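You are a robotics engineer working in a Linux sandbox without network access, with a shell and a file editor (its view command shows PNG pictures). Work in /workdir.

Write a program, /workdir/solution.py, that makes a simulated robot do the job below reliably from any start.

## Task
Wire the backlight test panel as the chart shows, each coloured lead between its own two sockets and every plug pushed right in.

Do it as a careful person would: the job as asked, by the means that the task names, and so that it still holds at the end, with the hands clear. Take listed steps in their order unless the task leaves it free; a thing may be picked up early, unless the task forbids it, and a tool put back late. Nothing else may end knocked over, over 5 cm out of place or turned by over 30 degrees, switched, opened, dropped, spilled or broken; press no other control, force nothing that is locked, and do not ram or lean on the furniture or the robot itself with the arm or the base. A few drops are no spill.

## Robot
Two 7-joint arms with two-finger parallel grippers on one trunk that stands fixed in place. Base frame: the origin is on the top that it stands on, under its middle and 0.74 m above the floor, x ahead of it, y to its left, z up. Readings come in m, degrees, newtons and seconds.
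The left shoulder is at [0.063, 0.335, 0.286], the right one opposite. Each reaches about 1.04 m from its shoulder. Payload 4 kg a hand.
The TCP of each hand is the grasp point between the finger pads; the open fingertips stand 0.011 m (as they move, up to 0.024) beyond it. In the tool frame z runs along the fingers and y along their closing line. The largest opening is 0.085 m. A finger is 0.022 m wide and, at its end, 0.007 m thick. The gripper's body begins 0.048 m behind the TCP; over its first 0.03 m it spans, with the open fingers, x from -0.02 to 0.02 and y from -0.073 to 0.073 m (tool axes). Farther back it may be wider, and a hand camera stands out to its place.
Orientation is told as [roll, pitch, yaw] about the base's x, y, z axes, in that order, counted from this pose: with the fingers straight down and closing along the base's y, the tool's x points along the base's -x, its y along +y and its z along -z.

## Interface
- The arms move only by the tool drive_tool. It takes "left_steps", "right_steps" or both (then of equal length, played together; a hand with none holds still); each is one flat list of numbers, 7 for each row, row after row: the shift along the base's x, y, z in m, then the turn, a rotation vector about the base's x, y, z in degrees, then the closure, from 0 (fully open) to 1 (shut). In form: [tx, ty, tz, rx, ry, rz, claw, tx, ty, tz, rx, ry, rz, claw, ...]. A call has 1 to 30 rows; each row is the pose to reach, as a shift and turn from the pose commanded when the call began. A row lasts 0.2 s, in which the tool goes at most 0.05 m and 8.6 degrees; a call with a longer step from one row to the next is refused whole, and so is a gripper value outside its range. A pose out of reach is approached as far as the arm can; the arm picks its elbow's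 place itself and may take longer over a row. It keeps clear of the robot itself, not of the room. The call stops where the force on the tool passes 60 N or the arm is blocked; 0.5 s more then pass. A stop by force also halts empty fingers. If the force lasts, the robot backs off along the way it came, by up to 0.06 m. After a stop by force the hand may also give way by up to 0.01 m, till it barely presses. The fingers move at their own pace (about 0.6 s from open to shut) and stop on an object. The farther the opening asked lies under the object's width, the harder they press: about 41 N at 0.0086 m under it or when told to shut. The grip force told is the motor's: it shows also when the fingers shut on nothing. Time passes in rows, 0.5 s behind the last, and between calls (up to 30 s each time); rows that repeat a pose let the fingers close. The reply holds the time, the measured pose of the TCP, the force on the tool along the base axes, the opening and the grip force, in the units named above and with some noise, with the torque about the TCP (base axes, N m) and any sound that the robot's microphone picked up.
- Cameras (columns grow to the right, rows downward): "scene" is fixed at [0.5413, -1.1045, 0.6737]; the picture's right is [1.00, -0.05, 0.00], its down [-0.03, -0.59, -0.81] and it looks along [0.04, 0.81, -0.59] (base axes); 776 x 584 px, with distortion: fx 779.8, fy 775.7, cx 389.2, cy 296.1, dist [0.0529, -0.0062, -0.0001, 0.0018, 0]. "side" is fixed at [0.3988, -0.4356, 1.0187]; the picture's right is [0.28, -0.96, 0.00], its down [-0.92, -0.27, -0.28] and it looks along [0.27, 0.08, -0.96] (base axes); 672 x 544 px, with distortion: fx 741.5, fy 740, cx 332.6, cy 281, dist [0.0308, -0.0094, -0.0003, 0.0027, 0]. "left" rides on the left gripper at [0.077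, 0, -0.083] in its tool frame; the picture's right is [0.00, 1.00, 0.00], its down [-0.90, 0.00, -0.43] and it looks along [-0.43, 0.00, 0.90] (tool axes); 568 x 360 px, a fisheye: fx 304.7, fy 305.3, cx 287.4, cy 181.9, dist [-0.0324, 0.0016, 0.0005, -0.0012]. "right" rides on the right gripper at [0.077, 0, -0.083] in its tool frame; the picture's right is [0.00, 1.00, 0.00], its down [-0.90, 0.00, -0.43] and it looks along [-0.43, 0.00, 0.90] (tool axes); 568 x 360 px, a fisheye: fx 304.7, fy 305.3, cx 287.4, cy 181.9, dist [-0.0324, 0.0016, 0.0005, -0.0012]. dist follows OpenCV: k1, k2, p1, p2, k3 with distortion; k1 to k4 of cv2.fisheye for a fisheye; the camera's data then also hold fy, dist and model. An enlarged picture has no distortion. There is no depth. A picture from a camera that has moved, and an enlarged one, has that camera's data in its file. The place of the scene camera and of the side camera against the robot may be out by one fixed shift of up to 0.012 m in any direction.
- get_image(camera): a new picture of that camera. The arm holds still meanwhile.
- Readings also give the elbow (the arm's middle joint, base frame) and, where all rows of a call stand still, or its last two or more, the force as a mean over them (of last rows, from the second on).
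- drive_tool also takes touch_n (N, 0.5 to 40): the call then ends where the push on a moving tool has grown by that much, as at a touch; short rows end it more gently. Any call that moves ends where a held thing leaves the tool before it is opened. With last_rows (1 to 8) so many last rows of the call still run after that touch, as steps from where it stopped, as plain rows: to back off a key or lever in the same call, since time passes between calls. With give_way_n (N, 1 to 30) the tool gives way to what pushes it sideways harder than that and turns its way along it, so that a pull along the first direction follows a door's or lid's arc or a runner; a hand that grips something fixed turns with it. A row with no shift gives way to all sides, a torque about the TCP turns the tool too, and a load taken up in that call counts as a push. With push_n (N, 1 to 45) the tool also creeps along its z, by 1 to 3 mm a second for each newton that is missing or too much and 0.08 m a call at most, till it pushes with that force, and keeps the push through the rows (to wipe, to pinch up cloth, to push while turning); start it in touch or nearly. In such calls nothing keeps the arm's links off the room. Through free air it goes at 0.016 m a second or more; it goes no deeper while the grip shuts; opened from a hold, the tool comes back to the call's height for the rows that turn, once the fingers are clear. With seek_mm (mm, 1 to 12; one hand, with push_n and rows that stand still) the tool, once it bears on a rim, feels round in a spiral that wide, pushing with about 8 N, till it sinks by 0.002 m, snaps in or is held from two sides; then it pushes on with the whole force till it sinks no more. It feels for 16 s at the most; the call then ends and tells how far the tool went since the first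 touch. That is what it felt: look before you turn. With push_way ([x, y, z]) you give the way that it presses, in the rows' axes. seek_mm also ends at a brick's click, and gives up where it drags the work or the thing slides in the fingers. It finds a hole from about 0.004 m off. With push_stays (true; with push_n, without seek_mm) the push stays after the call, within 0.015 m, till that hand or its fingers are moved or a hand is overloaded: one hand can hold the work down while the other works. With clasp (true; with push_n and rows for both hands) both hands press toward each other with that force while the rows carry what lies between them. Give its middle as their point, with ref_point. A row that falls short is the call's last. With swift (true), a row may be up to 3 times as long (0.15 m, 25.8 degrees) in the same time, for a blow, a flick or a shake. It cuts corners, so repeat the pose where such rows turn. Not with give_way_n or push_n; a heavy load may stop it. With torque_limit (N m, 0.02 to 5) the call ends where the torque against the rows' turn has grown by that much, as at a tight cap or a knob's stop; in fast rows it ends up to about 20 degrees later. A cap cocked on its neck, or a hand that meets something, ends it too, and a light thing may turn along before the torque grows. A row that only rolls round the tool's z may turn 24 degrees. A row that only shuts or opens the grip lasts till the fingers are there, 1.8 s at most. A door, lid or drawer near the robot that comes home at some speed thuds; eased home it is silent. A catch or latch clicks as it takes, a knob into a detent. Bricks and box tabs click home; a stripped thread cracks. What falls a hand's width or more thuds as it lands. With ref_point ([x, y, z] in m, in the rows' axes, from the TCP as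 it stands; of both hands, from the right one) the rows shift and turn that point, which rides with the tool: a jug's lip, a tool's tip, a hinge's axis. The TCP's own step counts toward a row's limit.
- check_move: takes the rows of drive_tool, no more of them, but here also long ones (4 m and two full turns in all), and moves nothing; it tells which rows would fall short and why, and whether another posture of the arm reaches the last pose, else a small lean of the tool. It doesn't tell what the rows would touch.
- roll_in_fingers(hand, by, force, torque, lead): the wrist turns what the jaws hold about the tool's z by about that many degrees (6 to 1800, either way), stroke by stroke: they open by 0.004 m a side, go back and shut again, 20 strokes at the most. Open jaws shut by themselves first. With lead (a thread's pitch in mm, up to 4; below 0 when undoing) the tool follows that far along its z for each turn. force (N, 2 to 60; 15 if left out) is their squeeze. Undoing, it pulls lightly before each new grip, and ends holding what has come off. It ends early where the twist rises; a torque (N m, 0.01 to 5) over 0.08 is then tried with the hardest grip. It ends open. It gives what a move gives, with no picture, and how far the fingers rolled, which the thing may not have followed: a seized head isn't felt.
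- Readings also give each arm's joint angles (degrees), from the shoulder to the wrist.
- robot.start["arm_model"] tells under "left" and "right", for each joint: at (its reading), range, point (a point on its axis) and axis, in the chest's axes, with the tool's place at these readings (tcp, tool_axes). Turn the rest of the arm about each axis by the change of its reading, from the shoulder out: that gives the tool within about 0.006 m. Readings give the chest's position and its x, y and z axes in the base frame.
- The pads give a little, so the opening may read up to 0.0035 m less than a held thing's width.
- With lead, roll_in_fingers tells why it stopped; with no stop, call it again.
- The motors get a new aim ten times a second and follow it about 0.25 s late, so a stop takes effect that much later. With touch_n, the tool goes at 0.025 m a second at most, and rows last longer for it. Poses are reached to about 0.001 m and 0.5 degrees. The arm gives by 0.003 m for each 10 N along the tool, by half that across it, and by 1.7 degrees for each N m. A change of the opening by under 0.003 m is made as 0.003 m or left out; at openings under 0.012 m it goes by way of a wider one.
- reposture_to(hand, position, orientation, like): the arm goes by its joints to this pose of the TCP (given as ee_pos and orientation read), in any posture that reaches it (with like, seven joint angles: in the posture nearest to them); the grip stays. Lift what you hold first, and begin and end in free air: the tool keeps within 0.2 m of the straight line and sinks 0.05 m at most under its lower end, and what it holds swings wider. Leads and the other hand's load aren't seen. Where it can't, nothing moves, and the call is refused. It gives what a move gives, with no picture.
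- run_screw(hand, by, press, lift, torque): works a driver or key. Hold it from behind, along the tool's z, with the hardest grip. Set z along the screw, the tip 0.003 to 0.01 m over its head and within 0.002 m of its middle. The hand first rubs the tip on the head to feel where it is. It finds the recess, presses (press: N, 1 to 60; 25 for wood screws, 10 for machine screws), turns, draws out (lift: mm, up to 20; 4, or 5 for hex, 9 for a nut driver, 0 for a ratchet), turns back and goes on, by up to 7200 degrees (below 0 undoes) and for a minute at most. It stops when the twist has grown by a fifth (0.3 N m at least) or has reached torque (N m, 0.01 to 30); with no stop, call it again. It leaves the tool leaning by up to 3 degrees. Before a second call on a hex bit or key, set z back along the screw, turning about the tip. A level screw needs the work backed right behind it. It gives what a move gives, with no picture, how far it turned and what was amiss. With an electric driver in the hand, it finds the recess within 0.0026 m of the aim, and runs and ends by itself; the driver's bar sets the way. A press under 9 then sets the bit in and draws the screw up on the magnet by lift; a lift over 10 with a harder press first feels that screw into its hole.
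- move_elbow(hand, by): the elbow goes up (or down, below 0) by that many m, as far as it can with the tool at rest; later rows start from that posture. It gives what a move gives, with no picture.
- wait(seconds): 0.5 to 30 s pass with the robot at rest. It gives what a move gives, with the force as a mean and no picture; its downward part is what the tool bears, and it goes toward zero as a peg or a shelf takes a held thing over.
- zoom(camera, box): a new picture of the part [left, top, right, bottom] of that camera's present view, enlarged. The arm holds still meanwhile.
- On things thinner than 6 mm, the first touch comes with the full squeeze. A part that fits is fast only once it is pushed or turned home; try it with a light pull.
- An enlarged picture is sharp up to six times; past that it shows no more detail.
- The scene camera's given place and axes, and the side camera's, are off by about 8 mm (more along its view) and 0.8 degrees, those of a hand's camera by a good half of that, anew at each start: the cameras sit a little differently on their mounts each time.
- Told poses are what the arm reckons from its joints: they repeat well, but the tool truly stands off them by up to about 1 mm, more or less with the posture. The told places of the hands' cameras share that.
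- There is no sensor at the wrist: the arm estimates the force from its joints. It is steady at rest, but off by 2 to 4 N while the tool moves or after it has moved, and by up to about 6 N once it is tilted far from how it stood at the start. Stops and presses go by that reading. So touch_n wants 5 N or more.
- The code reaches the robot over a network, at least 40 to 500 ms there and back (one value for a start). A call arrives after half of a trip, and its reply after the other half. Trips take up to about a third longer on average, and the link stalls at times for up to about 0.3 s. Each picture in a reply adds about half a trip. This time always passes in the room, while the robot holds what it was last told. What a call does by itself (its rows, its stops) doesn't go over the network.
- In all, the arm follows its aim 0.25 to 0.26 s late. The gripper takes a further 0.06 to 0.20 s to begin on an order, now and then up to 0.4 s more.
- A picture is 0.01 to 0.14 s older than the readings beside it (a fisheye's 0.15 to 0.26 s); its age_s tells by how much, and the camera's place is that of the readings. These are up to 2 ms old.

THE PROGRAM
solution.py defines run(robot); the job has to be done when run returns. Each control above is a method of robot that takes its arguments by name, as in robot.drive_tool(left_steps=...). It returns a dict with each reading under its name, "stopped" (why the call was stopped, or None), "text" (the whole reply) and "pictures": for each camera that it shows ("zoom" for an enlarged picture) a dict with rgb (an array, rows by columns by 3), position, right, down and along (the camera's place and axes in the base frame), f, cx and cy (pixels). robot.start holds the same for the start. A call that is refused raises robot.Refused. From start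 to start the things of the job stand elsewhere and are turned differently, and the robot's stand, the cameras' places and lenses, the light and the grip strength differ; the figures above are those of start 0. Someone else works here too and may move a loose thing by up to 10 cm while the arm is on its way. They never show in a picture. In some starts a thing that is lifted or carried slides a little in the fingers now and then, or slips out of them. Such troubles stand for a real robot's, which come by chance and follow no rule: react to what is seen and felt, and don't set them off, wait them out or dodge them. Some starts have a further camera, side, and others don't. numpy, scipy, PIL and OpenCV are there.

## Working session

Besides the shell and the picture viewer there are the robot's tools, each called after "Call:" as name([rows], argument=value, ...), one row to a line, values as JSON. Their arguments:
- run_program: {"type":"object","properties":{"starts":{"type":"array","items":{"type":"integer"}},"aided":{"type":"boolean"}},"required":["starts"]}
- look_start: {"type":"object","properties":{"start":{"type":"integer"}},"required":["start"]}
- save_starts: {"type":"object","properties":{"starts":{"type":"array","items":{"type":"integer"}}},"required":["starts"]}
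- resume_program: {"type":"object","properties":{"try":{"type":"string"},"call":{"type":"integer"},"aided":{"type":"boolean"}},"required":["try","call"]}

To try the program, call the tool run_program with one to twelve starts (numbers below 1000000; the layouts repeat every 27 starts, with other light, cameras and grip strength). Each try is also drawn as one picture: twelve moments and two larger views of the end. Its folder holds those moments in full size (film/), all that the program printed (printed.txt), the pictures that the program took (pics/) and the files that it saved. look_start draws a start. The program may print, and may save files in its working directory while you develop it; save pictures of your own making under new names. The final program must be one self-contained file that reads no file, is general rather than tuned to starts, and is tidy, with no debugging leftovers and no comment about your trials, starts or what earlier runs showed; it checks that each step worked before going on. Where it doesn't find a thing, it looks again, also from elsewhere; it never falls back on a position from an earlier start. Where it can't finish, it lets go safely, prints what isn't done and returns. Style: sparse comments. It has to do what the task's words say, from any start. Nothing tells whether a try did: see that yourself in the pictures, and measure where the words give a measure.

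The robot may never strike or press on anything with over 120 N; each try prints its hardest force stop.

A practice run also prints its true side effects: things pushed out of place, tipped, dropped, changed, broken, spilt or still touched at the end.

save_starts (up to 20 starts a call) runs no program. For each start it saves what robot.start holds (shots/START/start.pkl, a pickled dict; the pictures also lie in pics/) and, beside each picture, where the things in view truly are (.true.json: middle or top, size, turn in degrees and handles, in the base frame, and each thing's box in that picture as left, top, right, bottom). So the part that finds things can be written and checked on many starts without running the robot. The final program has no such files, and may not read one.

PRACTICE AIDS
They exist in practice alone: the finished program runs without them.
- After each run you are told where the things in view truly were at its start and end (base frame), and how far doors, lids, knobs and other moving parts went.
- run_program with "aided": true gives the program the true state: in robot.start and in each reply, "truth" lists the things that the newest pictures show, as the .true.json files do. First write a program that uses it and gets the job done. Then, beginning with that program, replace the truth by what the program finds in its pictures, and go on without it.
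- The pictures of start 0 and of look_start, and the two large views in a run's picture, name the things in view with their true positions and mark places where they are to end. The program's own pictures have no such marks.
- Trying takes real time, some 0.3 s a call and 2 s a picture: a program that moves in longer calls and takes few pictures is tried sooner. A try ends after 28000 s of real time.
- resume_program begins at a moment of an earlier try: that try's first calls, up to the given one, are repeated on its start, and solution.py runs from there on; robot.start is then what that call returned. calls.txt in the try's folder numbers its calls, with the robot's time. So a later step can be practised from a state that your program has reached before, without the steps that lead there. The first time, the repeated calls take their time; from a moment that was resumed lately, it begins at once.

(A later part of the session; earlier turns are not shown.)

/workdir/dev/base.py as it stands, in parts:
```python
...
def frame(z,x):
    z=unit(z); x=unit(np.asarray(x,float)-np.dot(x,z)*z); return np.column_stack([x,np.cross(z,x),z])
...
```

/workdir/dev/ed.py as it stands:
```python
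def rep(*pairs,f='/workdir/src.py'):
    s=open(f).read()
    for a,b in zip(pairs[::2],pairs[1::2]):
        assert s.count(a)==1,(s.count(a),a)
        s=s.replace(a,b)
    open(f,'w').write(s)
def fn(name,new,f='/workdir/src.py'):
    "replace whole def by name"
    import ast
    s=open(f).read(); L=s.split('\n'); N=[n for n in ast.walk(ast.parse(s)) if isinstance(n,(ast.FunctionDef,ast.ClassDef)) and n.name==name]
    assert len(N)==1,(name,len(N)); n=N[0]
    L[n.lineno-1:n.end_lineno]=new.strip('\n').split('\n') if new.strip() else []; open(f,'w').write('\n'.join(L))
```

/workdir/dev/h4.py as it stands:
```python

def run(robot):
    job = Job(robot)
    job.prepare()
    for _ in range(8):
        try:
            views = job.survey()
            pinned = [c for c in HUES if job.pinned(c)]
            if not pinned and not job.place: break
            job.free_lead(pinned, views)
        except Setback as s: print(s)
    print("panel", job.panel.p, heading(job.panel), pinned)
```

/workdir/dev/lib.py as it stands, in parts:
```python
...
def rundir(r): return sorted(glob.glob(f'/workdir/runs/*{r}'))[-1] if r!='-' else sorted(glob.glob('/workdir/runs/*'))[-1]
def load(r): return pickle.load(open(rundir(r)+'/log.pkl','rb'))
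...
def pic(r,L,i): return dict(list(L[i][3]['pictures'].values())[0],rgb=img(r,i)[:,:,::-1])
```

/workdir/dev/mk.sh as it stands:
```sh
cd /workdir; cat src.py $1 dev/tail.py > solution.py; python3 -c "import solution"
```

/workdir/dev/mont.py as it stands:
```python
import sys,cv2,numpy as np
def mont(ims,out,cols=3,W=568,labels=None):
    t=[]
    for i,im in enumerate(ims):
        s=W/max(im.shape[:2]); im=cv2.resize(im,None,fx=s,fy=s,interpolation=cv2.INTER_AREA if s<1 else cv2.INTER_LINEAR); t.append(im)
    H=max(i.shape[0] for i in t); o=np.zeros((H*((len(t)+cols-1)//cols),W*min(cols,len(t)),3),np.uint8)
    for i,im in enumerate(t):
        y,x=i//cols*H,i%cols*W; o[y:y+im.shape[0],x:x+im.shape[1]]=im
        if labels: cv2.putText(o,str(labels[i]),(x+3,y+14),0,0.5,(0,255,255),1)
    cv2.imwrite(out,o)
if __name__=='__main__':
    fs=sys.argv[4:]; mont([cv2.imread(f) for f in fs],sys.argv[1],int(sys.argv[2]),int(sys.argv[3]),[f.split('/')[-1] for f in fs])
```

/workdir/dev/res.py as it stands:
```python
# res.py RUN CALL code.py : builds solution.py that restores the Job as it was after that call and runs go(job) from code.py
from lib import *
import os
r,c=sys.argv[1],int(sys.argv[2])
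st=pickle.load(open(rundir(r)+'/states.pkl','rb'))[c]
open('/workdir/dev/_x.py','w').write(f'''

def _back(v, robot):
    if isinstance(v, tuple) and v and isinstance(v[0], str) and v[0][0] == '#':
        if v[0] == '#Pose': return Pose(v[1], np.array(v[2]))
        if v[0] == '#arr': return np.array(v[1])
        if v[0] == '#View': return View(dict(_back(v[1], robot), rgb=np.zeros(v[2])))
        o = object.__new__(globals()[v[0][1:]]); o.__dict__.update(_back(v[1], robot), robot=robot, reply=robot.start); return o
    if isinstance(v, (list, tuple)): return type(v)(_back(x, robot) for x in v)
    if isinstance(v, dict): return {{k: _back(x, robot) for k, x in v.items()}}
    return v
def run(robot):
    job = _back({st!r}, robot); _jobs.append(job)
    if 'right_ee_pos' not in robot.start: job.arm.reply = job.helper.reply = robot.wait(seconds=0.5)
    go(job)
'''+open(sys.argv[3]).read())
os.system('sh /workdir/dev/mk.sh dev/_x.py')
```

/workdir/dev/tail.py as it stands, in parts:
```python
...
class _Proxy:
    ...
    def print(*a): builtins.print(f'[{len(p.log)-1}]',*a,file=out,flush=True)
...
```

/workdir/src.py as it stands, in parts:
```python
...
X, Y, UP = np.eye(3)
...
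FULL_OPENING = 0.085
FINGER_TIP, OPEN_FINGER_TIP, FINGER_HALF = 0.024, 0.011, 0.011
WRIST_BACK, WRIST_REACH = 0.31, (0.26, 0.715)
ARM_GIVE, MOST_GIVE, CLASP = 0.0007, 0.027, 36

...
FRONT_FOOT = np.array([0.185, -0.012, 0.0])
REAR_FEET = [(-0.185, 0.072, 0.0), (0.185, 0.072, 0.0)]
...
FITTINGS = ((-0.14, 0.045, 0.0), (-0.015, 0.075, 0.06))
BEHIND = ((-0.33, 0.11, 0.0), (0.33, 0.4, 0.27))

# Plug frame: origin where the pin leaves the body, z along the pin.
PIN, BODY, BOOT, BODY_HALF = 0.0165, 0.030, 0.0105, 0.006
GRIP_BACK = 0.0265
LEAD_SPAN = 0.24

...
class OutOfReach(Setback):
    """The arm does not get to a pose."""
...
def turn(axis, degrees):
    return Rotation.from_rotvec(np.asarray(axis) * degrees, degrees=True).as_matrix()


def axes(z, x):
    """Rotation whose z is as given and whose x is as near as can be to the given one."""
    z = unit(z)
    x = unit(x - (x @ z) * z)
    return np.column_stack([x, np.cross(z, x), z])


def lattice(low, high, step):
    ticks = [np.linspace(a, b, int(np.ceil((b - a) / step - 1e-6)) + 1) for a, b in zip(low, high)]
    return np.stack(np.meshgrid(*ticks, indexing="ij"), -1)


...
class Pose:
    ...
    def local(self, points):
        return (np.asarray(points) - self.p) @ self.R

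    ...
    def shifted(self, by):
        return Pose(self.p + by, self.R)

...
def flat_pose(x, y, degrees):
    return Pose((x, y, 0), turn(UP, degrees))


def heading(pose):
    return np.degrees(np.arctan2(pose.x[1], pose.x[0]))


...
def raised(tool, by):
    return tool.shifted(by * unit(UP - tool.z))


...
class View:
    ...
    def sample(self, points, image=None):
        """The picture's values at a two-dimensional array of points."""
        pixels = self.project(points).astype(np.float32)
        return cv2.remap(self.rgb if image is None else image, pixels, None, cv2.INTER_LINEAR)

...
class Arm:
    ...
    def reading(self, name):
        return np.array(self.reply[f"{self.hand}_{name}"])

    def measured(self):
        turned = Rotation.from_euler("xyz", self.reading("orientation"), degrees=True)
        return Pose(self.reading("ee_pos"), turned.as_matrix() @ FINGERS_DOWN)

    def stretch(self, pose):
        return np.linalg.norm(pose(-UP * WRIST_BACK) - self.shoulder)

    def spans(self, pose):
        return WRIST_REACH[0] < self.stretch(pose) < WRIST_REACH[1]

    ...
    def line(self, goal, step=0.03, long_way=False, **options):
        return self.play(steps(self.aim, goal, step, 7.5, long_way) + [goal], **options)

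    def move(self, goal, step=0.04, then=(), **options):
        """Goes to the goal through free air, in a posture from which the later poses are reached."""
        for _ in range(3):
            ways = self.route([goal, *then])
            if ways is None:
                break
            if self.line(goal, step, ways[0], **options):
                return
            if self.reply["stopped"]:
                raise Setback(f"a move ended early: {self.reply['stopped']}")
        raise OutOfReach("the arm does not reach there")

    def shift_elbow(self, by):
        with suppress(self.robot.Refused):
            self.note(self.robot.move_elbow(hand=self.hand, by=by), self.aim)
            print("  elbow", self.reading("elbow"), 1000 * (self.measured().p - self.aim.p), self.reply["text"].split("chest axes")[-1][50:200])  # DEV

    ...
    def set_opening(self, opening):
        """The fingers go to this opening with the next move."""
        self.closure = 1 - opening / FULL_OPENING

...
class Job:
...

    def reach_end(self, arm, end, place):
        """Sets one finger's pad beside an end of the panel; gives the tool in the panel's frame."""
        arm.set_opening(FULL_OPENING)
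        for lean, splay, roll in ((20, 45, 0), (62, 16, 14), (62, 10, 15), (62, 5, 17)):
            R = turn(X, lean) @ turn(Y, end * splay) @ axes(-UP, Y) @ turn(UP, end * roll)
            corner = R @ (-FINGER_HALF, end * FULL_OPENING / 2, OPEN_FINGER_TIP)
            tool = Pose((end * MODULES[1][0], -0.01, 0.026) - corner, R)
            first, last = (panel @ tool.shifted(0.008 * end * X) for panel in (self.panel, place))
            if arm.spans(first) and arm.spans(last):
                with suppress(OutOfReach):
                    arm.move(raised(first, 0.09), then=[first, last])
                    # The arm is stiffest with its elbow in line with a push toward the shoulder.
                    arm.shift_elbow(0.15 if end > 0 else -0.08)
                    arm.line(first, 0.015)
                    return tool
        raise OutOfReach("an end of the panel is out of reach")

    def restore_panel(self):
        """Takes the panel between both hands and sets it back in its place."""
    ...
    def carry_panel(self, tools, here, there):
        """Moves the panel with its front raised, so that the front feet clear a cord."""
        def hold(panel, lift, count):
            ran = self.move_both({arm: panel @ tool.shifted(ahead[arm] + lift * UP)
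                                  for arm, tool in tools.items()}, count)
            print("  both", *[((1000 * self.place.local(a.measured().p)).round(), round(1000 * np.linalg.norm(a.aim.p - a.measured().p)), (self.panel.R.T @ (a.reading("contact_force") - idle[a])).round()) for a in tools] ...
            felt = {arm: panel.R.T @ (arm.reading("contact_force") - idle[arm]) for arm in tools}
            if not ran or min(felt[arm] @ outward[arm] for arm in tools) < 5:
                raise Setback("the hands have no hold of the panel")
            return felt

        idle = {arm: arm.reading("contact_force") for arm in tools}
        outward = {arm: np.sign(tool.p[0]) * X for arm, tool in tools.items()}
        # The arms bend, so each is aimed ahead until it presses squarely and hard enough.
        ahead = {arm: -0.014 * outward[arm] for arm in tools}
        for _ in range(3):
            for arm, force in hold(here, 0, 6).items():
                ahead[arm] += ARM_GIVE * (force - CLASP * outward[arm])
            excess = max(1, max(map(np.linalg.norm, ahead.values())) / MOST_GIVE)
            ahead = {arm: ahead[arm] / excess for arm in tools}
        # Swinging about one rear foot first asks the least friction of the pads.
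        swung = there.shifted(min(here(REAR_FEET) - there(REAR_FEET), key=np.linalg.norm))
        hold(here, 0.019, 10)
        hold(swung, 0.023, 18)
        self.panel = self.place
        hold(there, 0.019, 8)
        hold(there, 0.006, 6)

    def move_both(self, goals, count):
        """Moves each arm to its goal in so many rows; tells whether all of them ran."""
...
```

```bash
cd /workdir && cat dev/tail.py; cat dev/r.sh dev/o.sh; cat dev/ed.py; ls runs | tail -30
```

```text
import pickle, sys, traceback
_run = run
_jobs = []
_init = Job.__init__
def _new(self, robot): _jobs.append(self); _init(self, robot)
Job.__init__ = _new
def _plain(v):
    if isinstance(v, Pose): return ('#Pose', v.p.tolist(), v.R.tolist())
    if isinstance(v, np.ndarray): return ('#arr', v.tolist())
    if isinstance(v, np.generic): return v.item()
    if isinstance(v, View): return ('#View', {k: _plain(x) for k, x in v.data.items() if k != 'rgb'}, v.rgb.shape)
    if isinstance(v, (Arm, Job)): return ('#' + type(v).__name__, {k: _plain(x) for k, x in v.__dict__.items() if k not in ('robot', 'reply') and not (isinstance(x, np.ndarray) and x.size > 500)})
    if isinstance(v, (list, tuple)): return type(v)(_plain(x) for x in v)
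    if isinstance(v, dict): return {k: _plain(x) for k, x in v.items()}
    if isinstance(v, set): return set(v)
    return v
class _Proxy:
    def __init__(s, r): s.r=r; s.start=r.start; s.Refused=r.Refused; s.log=[('start','',{},r.start)]; s.states=[]
    def __getattr__(s, name):
        def f(**k):
            tag='/'.join(x.name for x in traceback.extract_stack()[:-1] if x.filename.endswith('solution.py') and x.name not in('run','wire','<listcomp>','zoom','play','plug_next'))
            state=_plain(_jobs[0]) if _jobs else None
            r=getattr(s.r,name)(**k); q=dict(r)
            s.states.append(state)
            q['pictures']={c:dict(p,rgb=None) for c,p in r['pictures'].items()}
            s.log.append((name,tag,k,q)); return r
        return f
def run(robot):
    global print
    p=_Proxy(robot); out=open('out.txt','w'); import builtins
    np.set_printoptions(suppress=True,precision=4,linewidth=200)
    def print(*a): builtins.print(f'[{len(p.log)-1}]',*a,file=out,flush=True)
    try: _run(p)
    except Exception: print(traceback.format_exc()); builtins.print('EXC')
    finally:
        p.log[0]=('start','',{},dict(robot.start,pictures={c:dict(q,rgb=None) for c,q in robot.start['pictures'].items()})); pickle.dump(p.log,open('log.pkl','wb')); pickle.dump(p.states,open('states.pkl','wb'))
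python3 /workdir/dev/rep.py $1 | sed 's/Trying again: //; s/All four leads.*/OK/' | sh /workdir/dev/o.sh 400 | tr '\n' ' ' | sed 's/== /\n== /g; s/  */ /g'
sed 's/array//g;s/np.float64//g;s/[(),]//g;s/  */ /g;s/\. / /g;s/\.\]/]/g;s/\[ /[/g' | cut -c1-${1:-200}
def rep(*pairs,f='/workdir/src.py'):
    s=open(f).read()
    for a,b in zip(pairs[::2],pairs[1::2]):
        assert s.count(a)==1,(s.count(a),a)
        s=s.replace(a,b)
    open(f,'w').write(s)
def fn(name,new,f='/workdir/src.py'):
    "replace whole def by name"
    import ast
    s=open(f).read(); L=s.split('\n'); N=[n for n in ast.walk(ast.parse(s)) if isinstance(n,(ast.FunctionDef,ast.ClassDef)) and n.name==name]
    assert len(N)==1,(name,len(N)); n=N[0]
    L[n.lineno-1:n.end_lineno]=new.strip('\n').split('\n') if new.strip() else []; open(f,'w').write('\n'.join(L))
033_start135
033_start137
033_start138
033_start139
033_start140
033_start143
033_start144
033_start146
033_start147
033_start148
033_start149
033_start159
034_start132
035_start132
036_start114
037_start114
038_start114
039_start141
039_start142
039_start159
039_start168
039_start169
039_start186
040_start114
041_start141
042_start159
043_start141
044_start141
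045_start159
046_start141
```

```bash
cd /workdir; cat dev/h7.py; cat dev/show.py dev/lib.py dev/calls.py; cd dev; python3 calls.py 039_start159 70 90
```

```text
def go(job):
    job.arm.still = job.helper.still = True
    self = job; here=self.panel
    t=self.reach_end(self.arm, 1, here); self.arm.line(here@t.shifted(-0.004*X),0.003)
    a=self.helper; end=-1
    def F(): return here.R.T@a.reading('contact_force')
    for lean,splay,roll,x,z in CONF:
        R = turn(X, lean) @ turn(Y, end * splay) @ axes(-UP, Y) @ turn(UP, end * roll)
        c=np.array((-FINGER_HALF, end * FULL_OPENING / 2, OPEN_FINGER_TIP))
        tool=Pose((end*x, 0.0, z) - R@c, R)
        beside=tool.shifted(0.006*end*X)
        try: a.move(raised(here@beside,0.06),then=[here@beside])
        except OutOfReach: print('no reach'); continue
        a.line(here@beside,0.01); f0=F()
        e=0.007*X
        for _ in range(2):
            a.line(here@tool.shifted(e),0.003); e=e+ARM_GIVE*(F()-f0+14*X)
        out=[]
        for up in (0,4,8,12,16,20):
            a.line(here@tool.shifted(e+up/1000*UP),0.001)
            p=here.local(a.measured()(c)); out.append((round(1000*p[2]),*(F()-f0)[[0,2]].round()))
            if p[2]>z+0.006: break
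        print(lean,splay,roll,x,round(1000*p[0],1),*[np.array(o) for o in out])
        a.line(here@beside,0.003); a.line(raised(here@beside,0.06))
# show.py run cols W tag-or-index...
from lib import *
r=sys.argv[1]; L=load(r); tags=sys.argv[4:]
S=[(i,t) for i,(n,t,k,q) in enumerate(L) if i and q['pictures'] and any(x==str(i) or (not x.isdigit() and x in t) for x in tags)]
S=S[:int(__import__("os").environ.get("N",15))]
mont([img(r,i) for i,t in S],'/workdir/out/a.jpg',int(sys.argv[2]),int(sys.argv[3]),[f'{i} {t.split("/")[-1]}' for i,t in S])
import sys,pickle,glob,cv2,numpy as np; sys.path[:0]=['/workdir','/workdir/dev']
from mont import mont
np.set_printoptions(suppress=True,precision=4,linewidth=200)
def rundir(r): return sorted(glob.glob(f'/workdir/runs/*{r}'))[-1] if r!='-' else sorted(glob.glob('/workdir/runs/*'))[-1]
def load(r): return pickle.load(open(rundir(r)+'/log.pkl','rb'))
import functools
@functools.lru_cache(None)
def _files(r):
    F=sorted(f for f in glob.glob(rundir(r)+'/pics/*.png') if not f.split('/')[-1].startswith('000_'))
    F.sort(key=lambda f:int(f.split('/')[-1].split('_')[0]))
    I=[i for i,e in enumerate(load(r)) if i and e[3]['pictures']]
    F=F[len(F)-len(I):]
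    return dict(zip(I,F))
def img(r,i): return cv2.imread(_files(r)[i])
def pic(r,L,i): return dict(list(L[i][3]['pictures'].values())[0],rgb=img(r,i)[:,:,::-1])
from lib import *
L=load(sys.argv[1])
for i in range(int(sys.argv[2]),min(len(L),int(sys.argv[3])+1)):
    n,t,k,q=L[i]; h='left' if 'left_steps' in k else 'right'
    x=[l[:150] for l in q['text'].split('\n') if not l.startswith(('left_','chest','t:','right_','taken')) and 'joints allow' not in l and 'of its own' not in l]
    print(i,n[:5],t[-30:],len(k.get(h+'_steps',[]))//7 or '',*([np.round(q[h+'_ee_pos'],3),np.round(q[h+'_joint angles']).astype(int),np.round(q[h+'_contact_force']).astype(int),q[h+'_opening']] if h+'_ee_pos' in q else []),*x)
70 drive survey/move/line 12 [ 0.574 -0.413  0.352] [-25  25 -15  69  -4  80  58] [-2  1 -1] 0.0853
71 wait survey/steady  [ 0.574 -0.413  0.353] [-25  25 -15  69  -4  80  58] [-2  1 -1] 0.0853
72 zoom survey 
73 zoom survey 
74 check ey/find_panel_again/move/route 1 every row is in reach
75 drive vey/find_panel_again/move/line 4 [ 0.644 -0.341  0.352] [-14  33 -15  55  -1  84  48] [-2 -1  0] 0.0853
76 wait _panel_again/whole_view/steady  [ 0.644 -0.342  0.352] [-14  33 -15  55  -1  84  48] [-2 -1  0] 0.0853
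77 get_i ey/find_panel_again/whole_view 
78 zoom survey/find_panel_again 
79 zoom survey/find_panel_again 
80 check ore_panel/reach_end/move/route 8 every row is in reach
81 drive tore_panel/reach_end/move/line 18 [ 0.482 -0.042  0.207] [  6  34 -57 111  81  37 174] [-1 -2 -2] 0.0853
82 drive tore_panel/reach_end/move/line 7 [ 0.512 -0.15   0.148] [ 32  43 -32 107 119  35 175] [ 1 -2 -1] 0.0853
83 drive d/restore_panel/reach_end/line 7 [ 0.544 -0.17   0.065] [ 42  52 -15 101 135  30 155] [ 0 -3 -2] 0.0853
84 check ore_panel/reach_end/move/route 4 every row is in reach
85 drive tore_panel/reach_end/move/line 9 [ 0.72  -0.475  0.131] [-58  67 -43  79 -38  38  94] [0 3 1] 0.0853
86 drive d/restore_panel/reach_end/line 7 [ 0.755 -0.443  0.053] [-52  77 -44  74 -38  33  98] [-1  1  0] 0.0853
87 drive el/carry_panel/clasp/move_both 16 [ 0.55  -0.177  0.062] [ 45  52 -11  98 128  25 160] [-13  14   5] 0.0855
88 drive el/carry_panel/clasp/move_both 16 [ 0.55  -0.178  0.062] [ 47  52  -9  96 124  23 162] [-19  23   6] 0.0855
89 drive el/carry_panel/clasp/move_both 16 [ 0.55  -0.18   0.063] [ 48  52  -6  95 121  20 165] [ 0 -2 -2] 0.0853 stops so far: 1 stopped in row 16 (right hand): the arm was blocked (hand on something outside); the commanded pose is now the measured one
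90 drive free_lead/restore_panel/line 6 [ 0.519 -0.16   0.156] [ 68  39  22 102 122   3 154] [ 0 -3 -3] 0.0853 stops so far: 1
```

```bash
cd /workdir/dev && cat > t39.py <<'E'
from lib import *
import src
from src import *
ims=[];names=[]
for r in ['039_start141','039_start142','039_start159','039_start168','039_start169','039_start186','031_start114','031_start132','031_start109']:
    L=load(r); S=pickle.load(open(rundir(r)+'/states.pkl','rb'))
    i=[i for i,e in enumerate(L) if 'restore_panel' in e[1]][0]
    st=S[i][1]; P=Pose(st['panel'][1],np.array(st['panel'][2])); PL=Pose(st['place'][1],np.array(st['place'][2])); err=np.array(st['mount_error'][1])
    Z=[j for j in range(i) if L[j][0]=='zoom' and L[j][1].endswith('survey')][-2:]
    area=lattice((-0.3,-0.16,0.003),(0.3,0.12,0.003),0.001)[:,:,0]
    out=np.zeros(area.shape,np.float32)
    for j in Z:
        v=View(pic(r,L,j),err); out=np.maximum(out,v.sample(P(area)))
    ims.append(np.ascontiguousarray(out.transpose(1,0,2)[::-1,:,::-1]).astype(np.uint8)); names.append(r)
    print(r,P.p,heading(P),'place',PL.p,heading(PL),(1000*(PL.local(P(FRONT_FOOT*[(-1,1,1),(1,1,1)]))-FRONT_FOOT*[(-1,1,1),(1,1,1)])).round().ravel())
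mont(ims,'/workdir/out/a.jpg',3,520,names)
E
python3 t39.py
```

```text
039_start141 [ 0.6712 -0.3233  0.    ] -35.97625815659512 place [ 0.6872 -0.296   0.    ] -45.14208157928838 [ 12. -60.   0.   8.  -1.   0.]
039_start142 [ 0.6701 -0.3028  0.    ] -52.710372366658284 place [ 0.6966 -0.2934  0.    ] -45.00260795888982 [-12.  -0.   0. -15. -50.   0.]
039_start159 [ 0.663  -0.3049  0.    ] -52.57071104965248 place [ 0.6903 -0.2942  0.    ] -44.37566486985368 [-12.  -0.   0. -16. -53.   0.]
039_start168 [ 0.6686 -0.325   0.    ] -35.262798455201064 place [ 0.6872 -0.2962  0.    ] -45.15742935418782 [ 12. -65.   0.   7.  -1.   0.]
039_start169 [ 0.6685 -0.3042  0.    ] -52.84444075968186 place [ 0.6958 -0.2941  0.    ] -44.93350619307908 [-12.  -1.   0. -16. -52.   0.]
039_start186 [ 0.6621 -0.3058  0.    ] -52.66003733404692 place [ 0.6896 -0.2949  0.    ] -44.556917788444444 [-12.  -1.   0. -15. -53.   0.]
031_start114 [ 0.6725 -0.323   0.    ] -35.998707496095186 place [ 0.6887 -0.2955  0.    ] -45.080712569524685 [ 12. -60.   0.   8.  -1.   0.]
031_start132 [ 0.6629 -0.305   0.    ] -52.62535288691258 place [ 0.6902 -0.294   0.    ] -44.34147327611984 [-12.  -0.   0. -16. -53.   0.]
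031_start109 [ 0.6884 -0.3118  0.    ] -39.62030416449153 place [ 0.6944 -0.2934  0.    ] -44.7124640184199 [ 11. -34.   0.   9.  -1.   0.]
```

View /workdir/out/a.jpg

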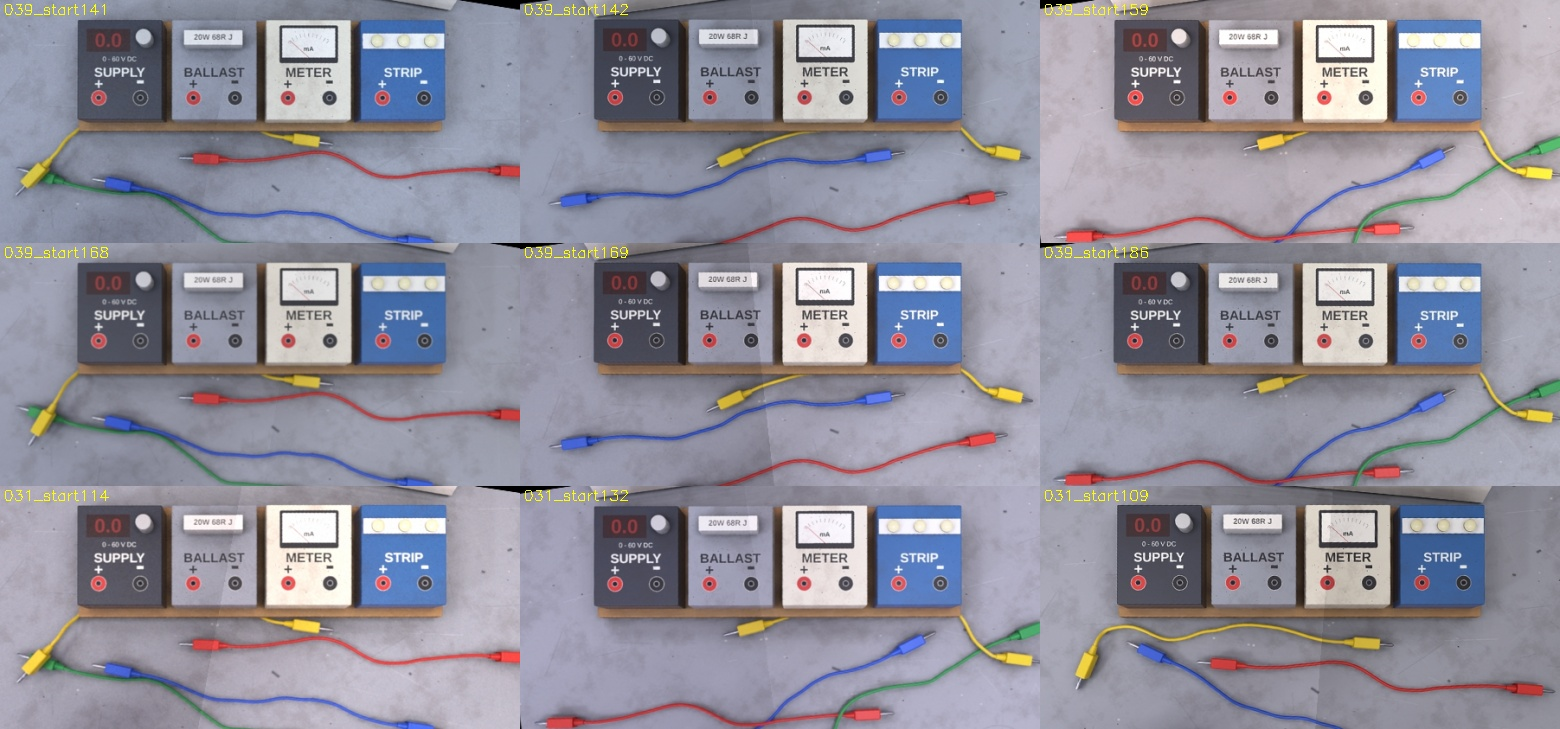

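```bash
cd /workdir/dev && cp ../src.py src_v8.py && cat > e36.py <<'E'
from ed import *
fn('shift_elbow','')
rep('''"the arm does not reach there")


''','''"the arm does not reach there")

''','ARM_GIVE, MOST_GIVE, CLASP = 0.0007, 0.027, 36','ARM_GIVE, MOST_GIVE, CLASP = 0.0007, 0.024, 24',
'''BEHIND = ((-0.33, 0.11, 0.0), (0.33, 0.4, 0.27))
''','''BEHIND = ((-0.33, 0.11, 0.0), (0.33, 0.4, 0.27))
# Ways to bear on an end with one pad: its yaw, tilt and lean, and the place of its front corner.
# The first two slope under the board's lower edge, which holds better than friction alone.
END_HOLDS = [(18, 20, 0, (0.212, -0.025, 0.001)), (7, 20, 60, (0.205, -0.022, 0.001)),
             (-4, 17, 62, (0.194, -0.012, 0.024))]
''')
fn('reach_end','''
    def reach_end(self, arm, end, place):
        """Sets one finger's pad beside an end of the panel; gives the tool in the panel's frame."""
        arm.set_opening(FULL_OPENING)
        for yaw, tilt, lean, (x, y, z) in END_HOLDS:
            R = turn(UP, end * yaw) @ turn(Y, end * tilt) @ turn(X, lean) @ axes(-UP, Y)
            corner = R @ (-FINGER_HALF, end * FULL_OPENING / 2, OPEN_FINGER_TIP)
            tool = Pose((end * x, y, z) - corner, R)
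            first, last = (panel @ tool.shifted(0.005 * end * X) for panel in (self.panel, place))
            print("  hold", lean, round(arm.stretch(first), 3), round(arm.stretch(last), 3))  # DEV
            if arm.spans(first) and arm.spans(last):
                with suppress(OutOfReach):
                    arm.move(raised(first, 0.11), then=[first, last])
                    arm.line(first.shifted(0.02 * UP), 0.015)
                    arm.line(first, 0.005)
                    return tool
        raise OutOfReach("an end of the panel is out of reach")
''')
E
python3 e36.py && cat > h8.py <<'E'
def go(job):
    job.arm.still = job.helper.still = True
    self = job
    def step(panel,count,lift=0):
        ran = self.move_both({arm: panel @ tools[arm].shifted(eased[arm] + lift * UP) for arm in ends}, count)
        T=[(t['centre'][2],t['tilt'],t['yaw']) for t in job.robot.get_image(camera='scene')['truth'] if 'panel' in str(t.get('name'))]
        print(*[((1000 * panel.local(a.measured()((-FINGER_HALF, e * FULL_OPENING / 2, OPEN_FINGER_TIP)))).round(1), 'lag', round(1000*np.linalg.norm(a.aim.p-a.measured().p)), 'F', (self.panel.R.T @ a.reading("contact_force")).round()) for a,e in ends.items()], str(self.arm.reply["stopped"] or '')[:30],T)
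        return ran
    here, there = self.panel, self.place.shifted(0.006 * self.place.y)
    there = there.shifted(min(here(REAR_FEET) - there(REAR_FEET), key=np.linalg.norm))
    ends, tools = {self.helper: -1, self.arm: 1}, {}
    for arm, end in ends.items():
        tools[arm] = self.reach_end(arm, end, there)
        print(arm.reading('joint angles').round(), (self.panel.R.T @ arm.reading("contact_force")).round())
    eased = {arm: -0.0*end*X for arm,end in ends.items()}
    step(here,4)
    eased = {arm: -0.008*end*X for arm,end in ends.items()}
    for _ in range(3):
        step(here,6)
        for arm, end in ends.items():
            eased[arm] += ARM_GIVE * (here.R.T @ arm.reading("contact_force") - end * 21 * X)
    for lift in (0.008,0.016,0.022):
        step(here, 4, lift)
    for t in (0.15,0.3,0.6,1):
        P=flat_pose(*(here.p+t*(there.p-here.p))[:2], heading(here)+t*(heading(there)-heading(here)))
        if not step(P, 5, lift): break
E
python3 res.py 039_start159 79 /workdir/dev/h8.py
```

```text
(no output)
```

Call:
resume_program(try="039_start159", call=79, aided=true)

```text
start 159: the program ran to its end; ended at 131 s after 31 calls; force stops 0; side effects: tl panel is still touched; picture: runs/047_start159/film.png
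truly, at the start (base frame, m): red patch lead middle [0.501, -0.333, 0.004]; red banana plug middle [0.388, -0.195, 0.006], turned -165.0 degrees; red banana plug middle [0.611, -0.474, 0.006], turned 80.0 degrees; yellow patch lead middle [0.765, -0.389, 0.003]; yellow banana plug middle [0.607, -0.305, 0.006], turned -179.0 degrees; yellow banana plug middle [0.923, -0.472, 0.006], turned 154.0 degrees; green patch lead middle [0.644, -0.487, 0.005]; green banana plug middle [0.477, -0.476, 0.006], turned 45.0 degrees; green banana plug middle [0.802, -0.565, 0.006], turned -145.0 degrees; blue patch lead middle [0.547, -0.386, 0.003]; blue banana plug middle [0.387, -0.307, 0.006], turned 168.0 degrees; blue banana plug middle [0.707, -0.465, 0.006], turned 165.0 degrees
truly, at the end (base frame, m): red patch lead middle [0.501, -0.333, 0.004]; red banana plug middle [0.388, -0.195, 0.006], turned -165.0 degrees; red banana plug middle [0.611, -0.474, 0.006], turned 80.0 degrees; yellow patch lead middle [0.724, -0.421, 0.003]; yellow banana plug middle [0.603, -0.303, 0.006], turned 132.0 degrees; yellow banana plug middle [0.766, -0.571, 0.006], turned -59.0 degrees; green patch lead middle [0.644, -0.487, 0.006]; green banana plug middle [0.477, -0.476, 0.006], turned 45.0 degrees; green banana plug middle [0.802, -0.565, 0.006], turned 180.0 degrees; blue patch lead middle [0.547, -0.386, 0.003]; blue banana plug middle [0.387, -0.307, 0.006], turned 168.0 degrees; blue banana plug middle [0.707, -0.465, 0.006], turned 165.0 degrees; backlight test panel middle [0.711, -0.276, 0.034], turned -46.0 degrees; green lithium cell middle [0.937, -0.623, 0.038], turned -33.0 degrees; green lithium cell middle [0.906, -0.654, 0.038], turned -70.0 degrees; green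 lithium cell middle [0.962, -0.648, 0.038], turned -59.0 degrees
```

```bash
cd /workdir && cat $(ls -d runs/* | tail -1)/out.txt | sh dev/o.sh 220
```

```text
[0] hold 0 0.6 0.608
[5] [53 58 20 72 -43 40 -33] [2 -0 2]
[5] hold 0 0.799 0.846
[5] hold 60 0.646 0.713
[9] [-47 81 -34 55 -34 57 94] [-2 0 2]
[11] [-212.4 -24.4 1.4] 'lag' 1 'F' [1 -1 0] [204.6 -21.6 1.8] 'lag' 1 'F' [-2 0 0] [0.028 0 -53.0]
[13] [-211 -25.3 1.1] 'lag' 7 'F' [-12 -2 4] [203.2 -22.6 1.8] 'lag' 6 'F' [9 5 -4] [0.028 0 -53.0]
[15] [-210.4 -25.4 1.1] 'lag' 12 'F' [-22 -1 4] [203.5 -22.3 1.6] 'lag' 14 'F' [16 3 -2] [0.028 0 -53.0]
[17] [-210.5 -25.3 1.2] 'lag' 13 'F' [-19 -0 0] [203.4 -22.5 1.7] 'lag' 19 'F' [21 2 -2] [0.028 0 -53.0]
[19] [-211 -25.4 2 ] 'lag' 19 'F' [-18 0 -7] [203.2 -23.3 2.5] 'lag' 19 'F' [21 1 -8] [0.029 1 -53.0]
[21] [-211 -25.1 8 ] 'lag' 21 'F' [-16 1 -8] [203.1 -23 9.2] 'lag' 18 'F' [20 2 -7] [0.032 4 -53.0]
[23] [-211.8 -24.5 15 ] 'lag' 21 'F' [-17 1 -8] [202.5 -23.6 15.6] 'lag' 18 'F' [20 1 -8] [0.035 7 -53.0]
[25] [-211.4 -25.1 17.2] 'lag' 19 'F' [-18 1 -7] [202.7 -26.5 14.8] 'lag' 20 'F' [17 -3 -7] [0.035 7 -52.0]
[27] [-210.9 -25.5 18 ] 'lag' 18 'F' [-18 1 -6] [203.1 -27 14.3] 'lag' 20 'F' [19 -4 -8] [0.035 7 -51.0]
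[29] [-210.3 -26 18.9] 'lag' 17 'F' [-18 0 -5] [203.7 -27.4 12.8] 'lag' 21 'F' [21 -1 -10] [0.034 6 -49.0]
[31] [-210.1 -26.4 20.6] 'lag' 15 'F' [-19 -1 -4] [203.9 -27 12.5] 'lag' 21 'F' [21 1 -10] [0.034 6 -46.0]
```

```bash
cd /workdir/dev && cat > e37.py <<'E'
from ed import *
rep('0.0007, 0.024, 24','0.0007, 0.022, 22',
'ahead = {arm: -0.014 * outward[arm] for arm in tools}','ahead = {arm: -0.008 * outward[arm] for arm in tools}',
'''        hold(here, 0.019, 10)
        hold(swung, 0.023, 18)
        self.panel = self.place
        hold(there, 0.019, 8)
        hold(there, 0.006, 6)
''','''        hold(here, 0.021, 10)
        hold(swung, 0.022, 18)
        self.panel = self.place
        hold(there, 0.02, 8)
        hold(there, 0.004, 8)
''')
E
python3 e37.py && cd .. && sh dev/mk.sh dev/h4.py
```

```text
(no output)
```

Call:
run_program(starts=[141,159,142,186,109])

```text
start 141: the program ran to its end; ended at 380 s after 288 calls; force stops 0; side effects: none; picture: runs/048_start141/film.png
truly, at the start (base frame, m): red patch lead middle [0.722, -0.446, 0.003]; red banana plug middle [0.582, -0.336, 0.006], turned 109.0 degrees; red banana plug middle [0.862, -0.557, 0.006], turned 121.0 degrees; yellow patch lead middle [0.603, -0.234, 0.003]; yellow banana plug middle [0.517, -0.077, 0.006], turned 119.0 degrees; yellow banana plug middle [0.69, -0.39, 0.006], turned 111.0 degrees; green patch lead middle [0.529, -0.382, 0.003]; green banana plug middle [0.419, -0.241, 0.006], turned 90.0 degrees; green banana plug middle [0.639, -0.522, 0.006], turned 83.0 degrees; blue patch lead middle [0.605, -0.432, 0.003]; blue banana plug middle [0.484, -0.3, 0.006], turned -148.0 degrees; blue banana plug middle [0.728, -0.561, 0.006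], turned 145.0 degrees
truly, at the end (base frame, m): red patch lead middle [0.721, -0.448, 0.003]; red banana plug middle [0.582, -0.336, 0.006], turned 105.0 degrees; red banana plug middle [0.862, -0.557, 0.006], turned 127.0 degrees; yellow patch lead middle [0.578, -0.263, 0.004]; yellow banana plug middle [0.433, -0.242, 0.02], turned 17.0 degrees; yellow banana plug middle [0.687, -0.393, 0.006], turned 133.0 degrees; green patch lead middle [0.529, -0.382, 0.003]; green banana plug middle [0.421, -0.24, 0.006], turned 43.0 degrees; green banana plug middle [0.639, -0.522, 0.006], turned 66.0 degrees; blue patch lead middle [0.605, -0.432, 0.003]; blue banana plug middle [0.484, -0.3, 0.006], turned 104.0 degrees; blue banana plug middle [0.728, -0.561, 0.006], turned 145.0 degrees; backlight test panel middle [0.695, -0.303, 0.028], turned -42.0 degrees; wiring chart middle [0.835, -0.147, 0.133], turned -46.0 degrees

start 159: the program ran to its end; ended at 148 s after 111 calls; force stops 0; side effects: none; picture: runs/048_start159/film.png
truly, at the start (base frame, m): red patch lead middle [0.501, -0.333, 0.004]; red banana plug middle [0.388, -0.195, 0.006], turned -165.0 degrees; red banana plug middle [0.611, -0.474, 0.006], turned 80.0 degrees; yellow patch lead middle [0.765, -0.389, 0.003]; yellow banana plug middle [0.607, -0.305, 0.006], turned -179.0 degrees; yellow banana plug middle [0.923, -0.472, 0.006], turned 154.0 degrees; green patch lead middle [0.644, -0.487, 0.005]; green banana plug middle [0.477, -0.476, 0.006], turned 45.0 degrees; green banana plug middle [0.802, -0.565, 0.006], turned -145.0 degrees; blue patch lead middle [0.547, -0.386, 0.003]; blue banana plug middle [0.387, -0.307, 0.006], turned 168.0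 degrees; blue banana plug middle [0.707, -0.465, 0.006], turned 165.0 degrees
truly, at the end (base frame, m): red patch lead middle [0.501, -0.333, 0.004]; red banana plug middle [0.388, -0.195, 0.006], turned -165.0 degrees; red banana plug middle [0.611, -0.474, 0.006], turned 80.0 degrees; yellow patch lead middle [0.724, -0.421, 0.003]; yellow banana plug middle [0.604, -0.303, 0.006], turned 140.0 degrees; yellow banana plug middle [0.764, -0.572, 0.006], turned -56.0 degrees; green patch lead middle [0.644, -0.487, 0.006]; green banana plug middle [0.477, -0.476, 0.006], turned 45.0 degrees; green banana plug middle [0.802, -0.565, 0.006], turned 178.0 degrees; blue patch lead middle [0.547, -0.386, 0.003]; blue banana plug middle [0.387, -0.307, 0.006], turned 168.0 degrees; blue banana plug middle [0.707, -0.465, 0.006], turned 165.0 degrees; backlight test panel middle [0.712, -0.274, 0.028], turned -45.0 degrees

start 142: the program ran to its end; ended at 416 s after 254 calls; force stops 0; side effects: none; picture: runs/048_start142/film.png
truly, at the start (base frame, m): red patch lead middle [0.595, -0.433, 0.003]; red banana plug middle [0.463, -0.312, 0.006], turned 123.0 degrees; red banana plug middle [0.726, -0.554, 0.006], turned 129.0 degrees; yellow patch lead middle [0.741, -0.381, 0.002]; yellow banana plug middle [0.584, -0.295, 0.006], turned 129.0 degrees; yellow banana plug middle [0.897, -0.467, 0.007], turned 152.0 degrees; green patch lead middle [0.5, -0.433, 0.003]; green banana plug middle [0.376, -0.304, 0.006], turned 120.0 degrees; green banana plug middle [0.624, -0.561, 0.006], turned 116.0 degrees; blue patch lead middle [0.565, -0.306, 0.003]; blue banana plug middle [0.438, -0.182, 0.006], turned 159.0 degrees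; blue banana plug middle [0.692, -0.431, 0.006], turned 169.0 degrees
truly, at the end (base frame, m): red patch lead middle [0.595, -0.433, 0.003]; red banana plug middle [0.463, -0.312, 0.006], turned 123.0 degrees; red banana plug middle [0.726, -0.554, 0.006], turned 129.0 degrees; yellow patch lead middle [0.727, -0.405, 0.003]; yellow banana plug middle [0.589, -0.297, 0.006], turned 129.0 degrees; yellow banana plug middle [0.791, -0.551, 0.007], turned -72.0 degrees; green patch lead middle [0.5, -0.433, 0.003]; green banana plug middle [0.376, -0.304, 0.006], turned 120.0 degrees; green banana plug middle [0.624, -0.561, 0.006], turned 116.0 degrees; blue patch lead middle [0.565, -0.306, 0.003]; blue banana plug middle [0.438, -0.182, 0.006], turned 159.0 degrees; blue banana plug middle [0.692, -0.431, 0.006], turned 169.0 degrees; backlight test panel middle [0.702, -0.298, 0.028], turned -50.0 degrees; green lithium cell middle [0.937, -0.623, 0.038], turned -33.0 degrees; green lithium cell middle [0.906, -0.654, 0.038], turned -70.0 degrees; green lithium cell middle [0.962, -0.648, 0.038], turned -59.0 degrees

start 186: the program ran to its end; ended at 507 s after 269 calls; force stops 0; side effects: none; picture: runs/048_start186/film.png
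truly, at the start (base frame, m): red patch lead middle [0.501, -0.333, 0.004]; red banana plug middle [0.388, -0.195, 0.006], turned -165.0 degrees; red banana plug middle [0.611, -0.474, 0.006], turned 80.0 degrees; yellow patch lead middle [0.765, -0.389, 0.003]; yellow banana plug middle [0.607, -0.305, 0.006], turned -179.0 degrees; yellow banana plug middle [0.923, -0.472, 0.006], turned 154.0 degrees; green patch lead middle [0.644, -0.487, 0.005]; green banana plug middle [0.477, -0.476, 0.006], turned 45.0 degrees; green banana plug middle [0.802, -0.565, 0.006], turned -145.0 degrees; blue patch lead middle [0.547, -0.386, 0.003]; blue banana plug middle [0.387, -0.307, 0.006], turned 168.0 degrees; blue banana plug middle [0.707, -0.465, 0.006], turned 165.0 degrees
truly, at the end (base frame, m): red patch lead middle [0.501, -0.333, 0.004]; red banana plug middle [0.388, -0.195, 0.006], turned -165.0 degrees; red banana plug middle [0.611, -0.474, 0.006], turned 82.0 degrees; yellow patch lead middle [0.731, -0.43, 0.003]; yellow banana plug middle [0.607, -0.315, 0.009], turned 144.0 degrees; yellow banana plug middle [0.754, -0.574, 0.007], turned -82.0 degrees; green patch lead middle [0.646, -0.486, 0.006]; green banana plug middle [0.477, -0.476, 0.006], turned 45.0 degrees; green banana plug middle [0.803, -0.565, 0.006], turned -175.0 degrees; blue patch lead middle [0.547, -0.386, 0.003]; blue banana plug middle [0.387, -0.307, 0.006], turned 168.0 degrees; blue banana plug middle [0.707, -0.465, 0.006], turned 165.0 degrees; backlight test panel middle [0.698, -0.308, 0.028], turned -50.0 degrees; green lithium cell middle [0.937, -0.623, 0.038], turned -33.0 degrees; green lithium cell middle [0.906, -0.654, 0.038], turned -70.0 degrees; green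 lithium cell middle [0.962, -0.648, 0.038], turned -59.0 degrees

start 109: the program ran to its end; ended at 279 s after 196 calls; force stops 0; side effects: none; picture: runs/048_start109/film.png
truly, at the start (base frame, m): red patch lead middle [0.693, -0.445, 0.003]; red banana plug middle [0.566, -0.319, 0.006], turned 119.0 degrees; red banana plug middle [0.82, -0.57, 0.006], turned 126.0 degrees; yellow patch lead middle [0.609, -0.27, 0.003]; yellow banana plug middle [0.503, -0.127, 0.008], turned 127.0 degrees; yellow banana plug middle [0.714, -0.414, 0.006], turned 120.0 degrees; green patch lead middle [0.611, -0.483, 0.003]; green banana plug middle [0.478, -0.364, 0.006], turned 116.0 degrees; green banana plug middle [0.744, -0.602, 0.006], turned 142.0 degrees; blue patch lead middle [0.587, -0.417, 0.003]; blue banana plug middle [0.511, -0.255, 0.006], turned 133.0 degrees; blue banana plug middle [0.662, -0.579, 0.006], turned -66.0 degrees
truly, at the end (base frame, m): red patch lead middle [0.693, -0.445, 0.003]; red banana plug middle [0.566, -0.319, 0.006], turned 119.0 degrees; red banana plug middle [0.82, -0.57, 0.006], turned 126.0 degrees; yellow patch lead middle [0.585, -0.287, 0.003]; yellow banana plug middle [0.445, -0.225, 0.007], turned 25.0 degrees; yellow banana plug middle [0.712, -0.411, 0.006], turned -147.0 degrees; green patch lead middle [0.611, -0.483, 0.003]; green banana plug middle [0.478, -0.364, 0.006], turned 116.0 degrees; green banana plug middle [0.744, -0.602, 0.006], turned 142.0 degrees; blue patch lead middle [0.587, -0.417, 0.003]; blue banana plug middle [0.511, -0.255, 0.006], turned 133.0 degrees; blue banana plug middle [0.662, -0.579, 0.006], turned -66.0 degrees; backlight test panel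 middle [0.707, -0.28, 0.028], turned -45.0 degrees
```

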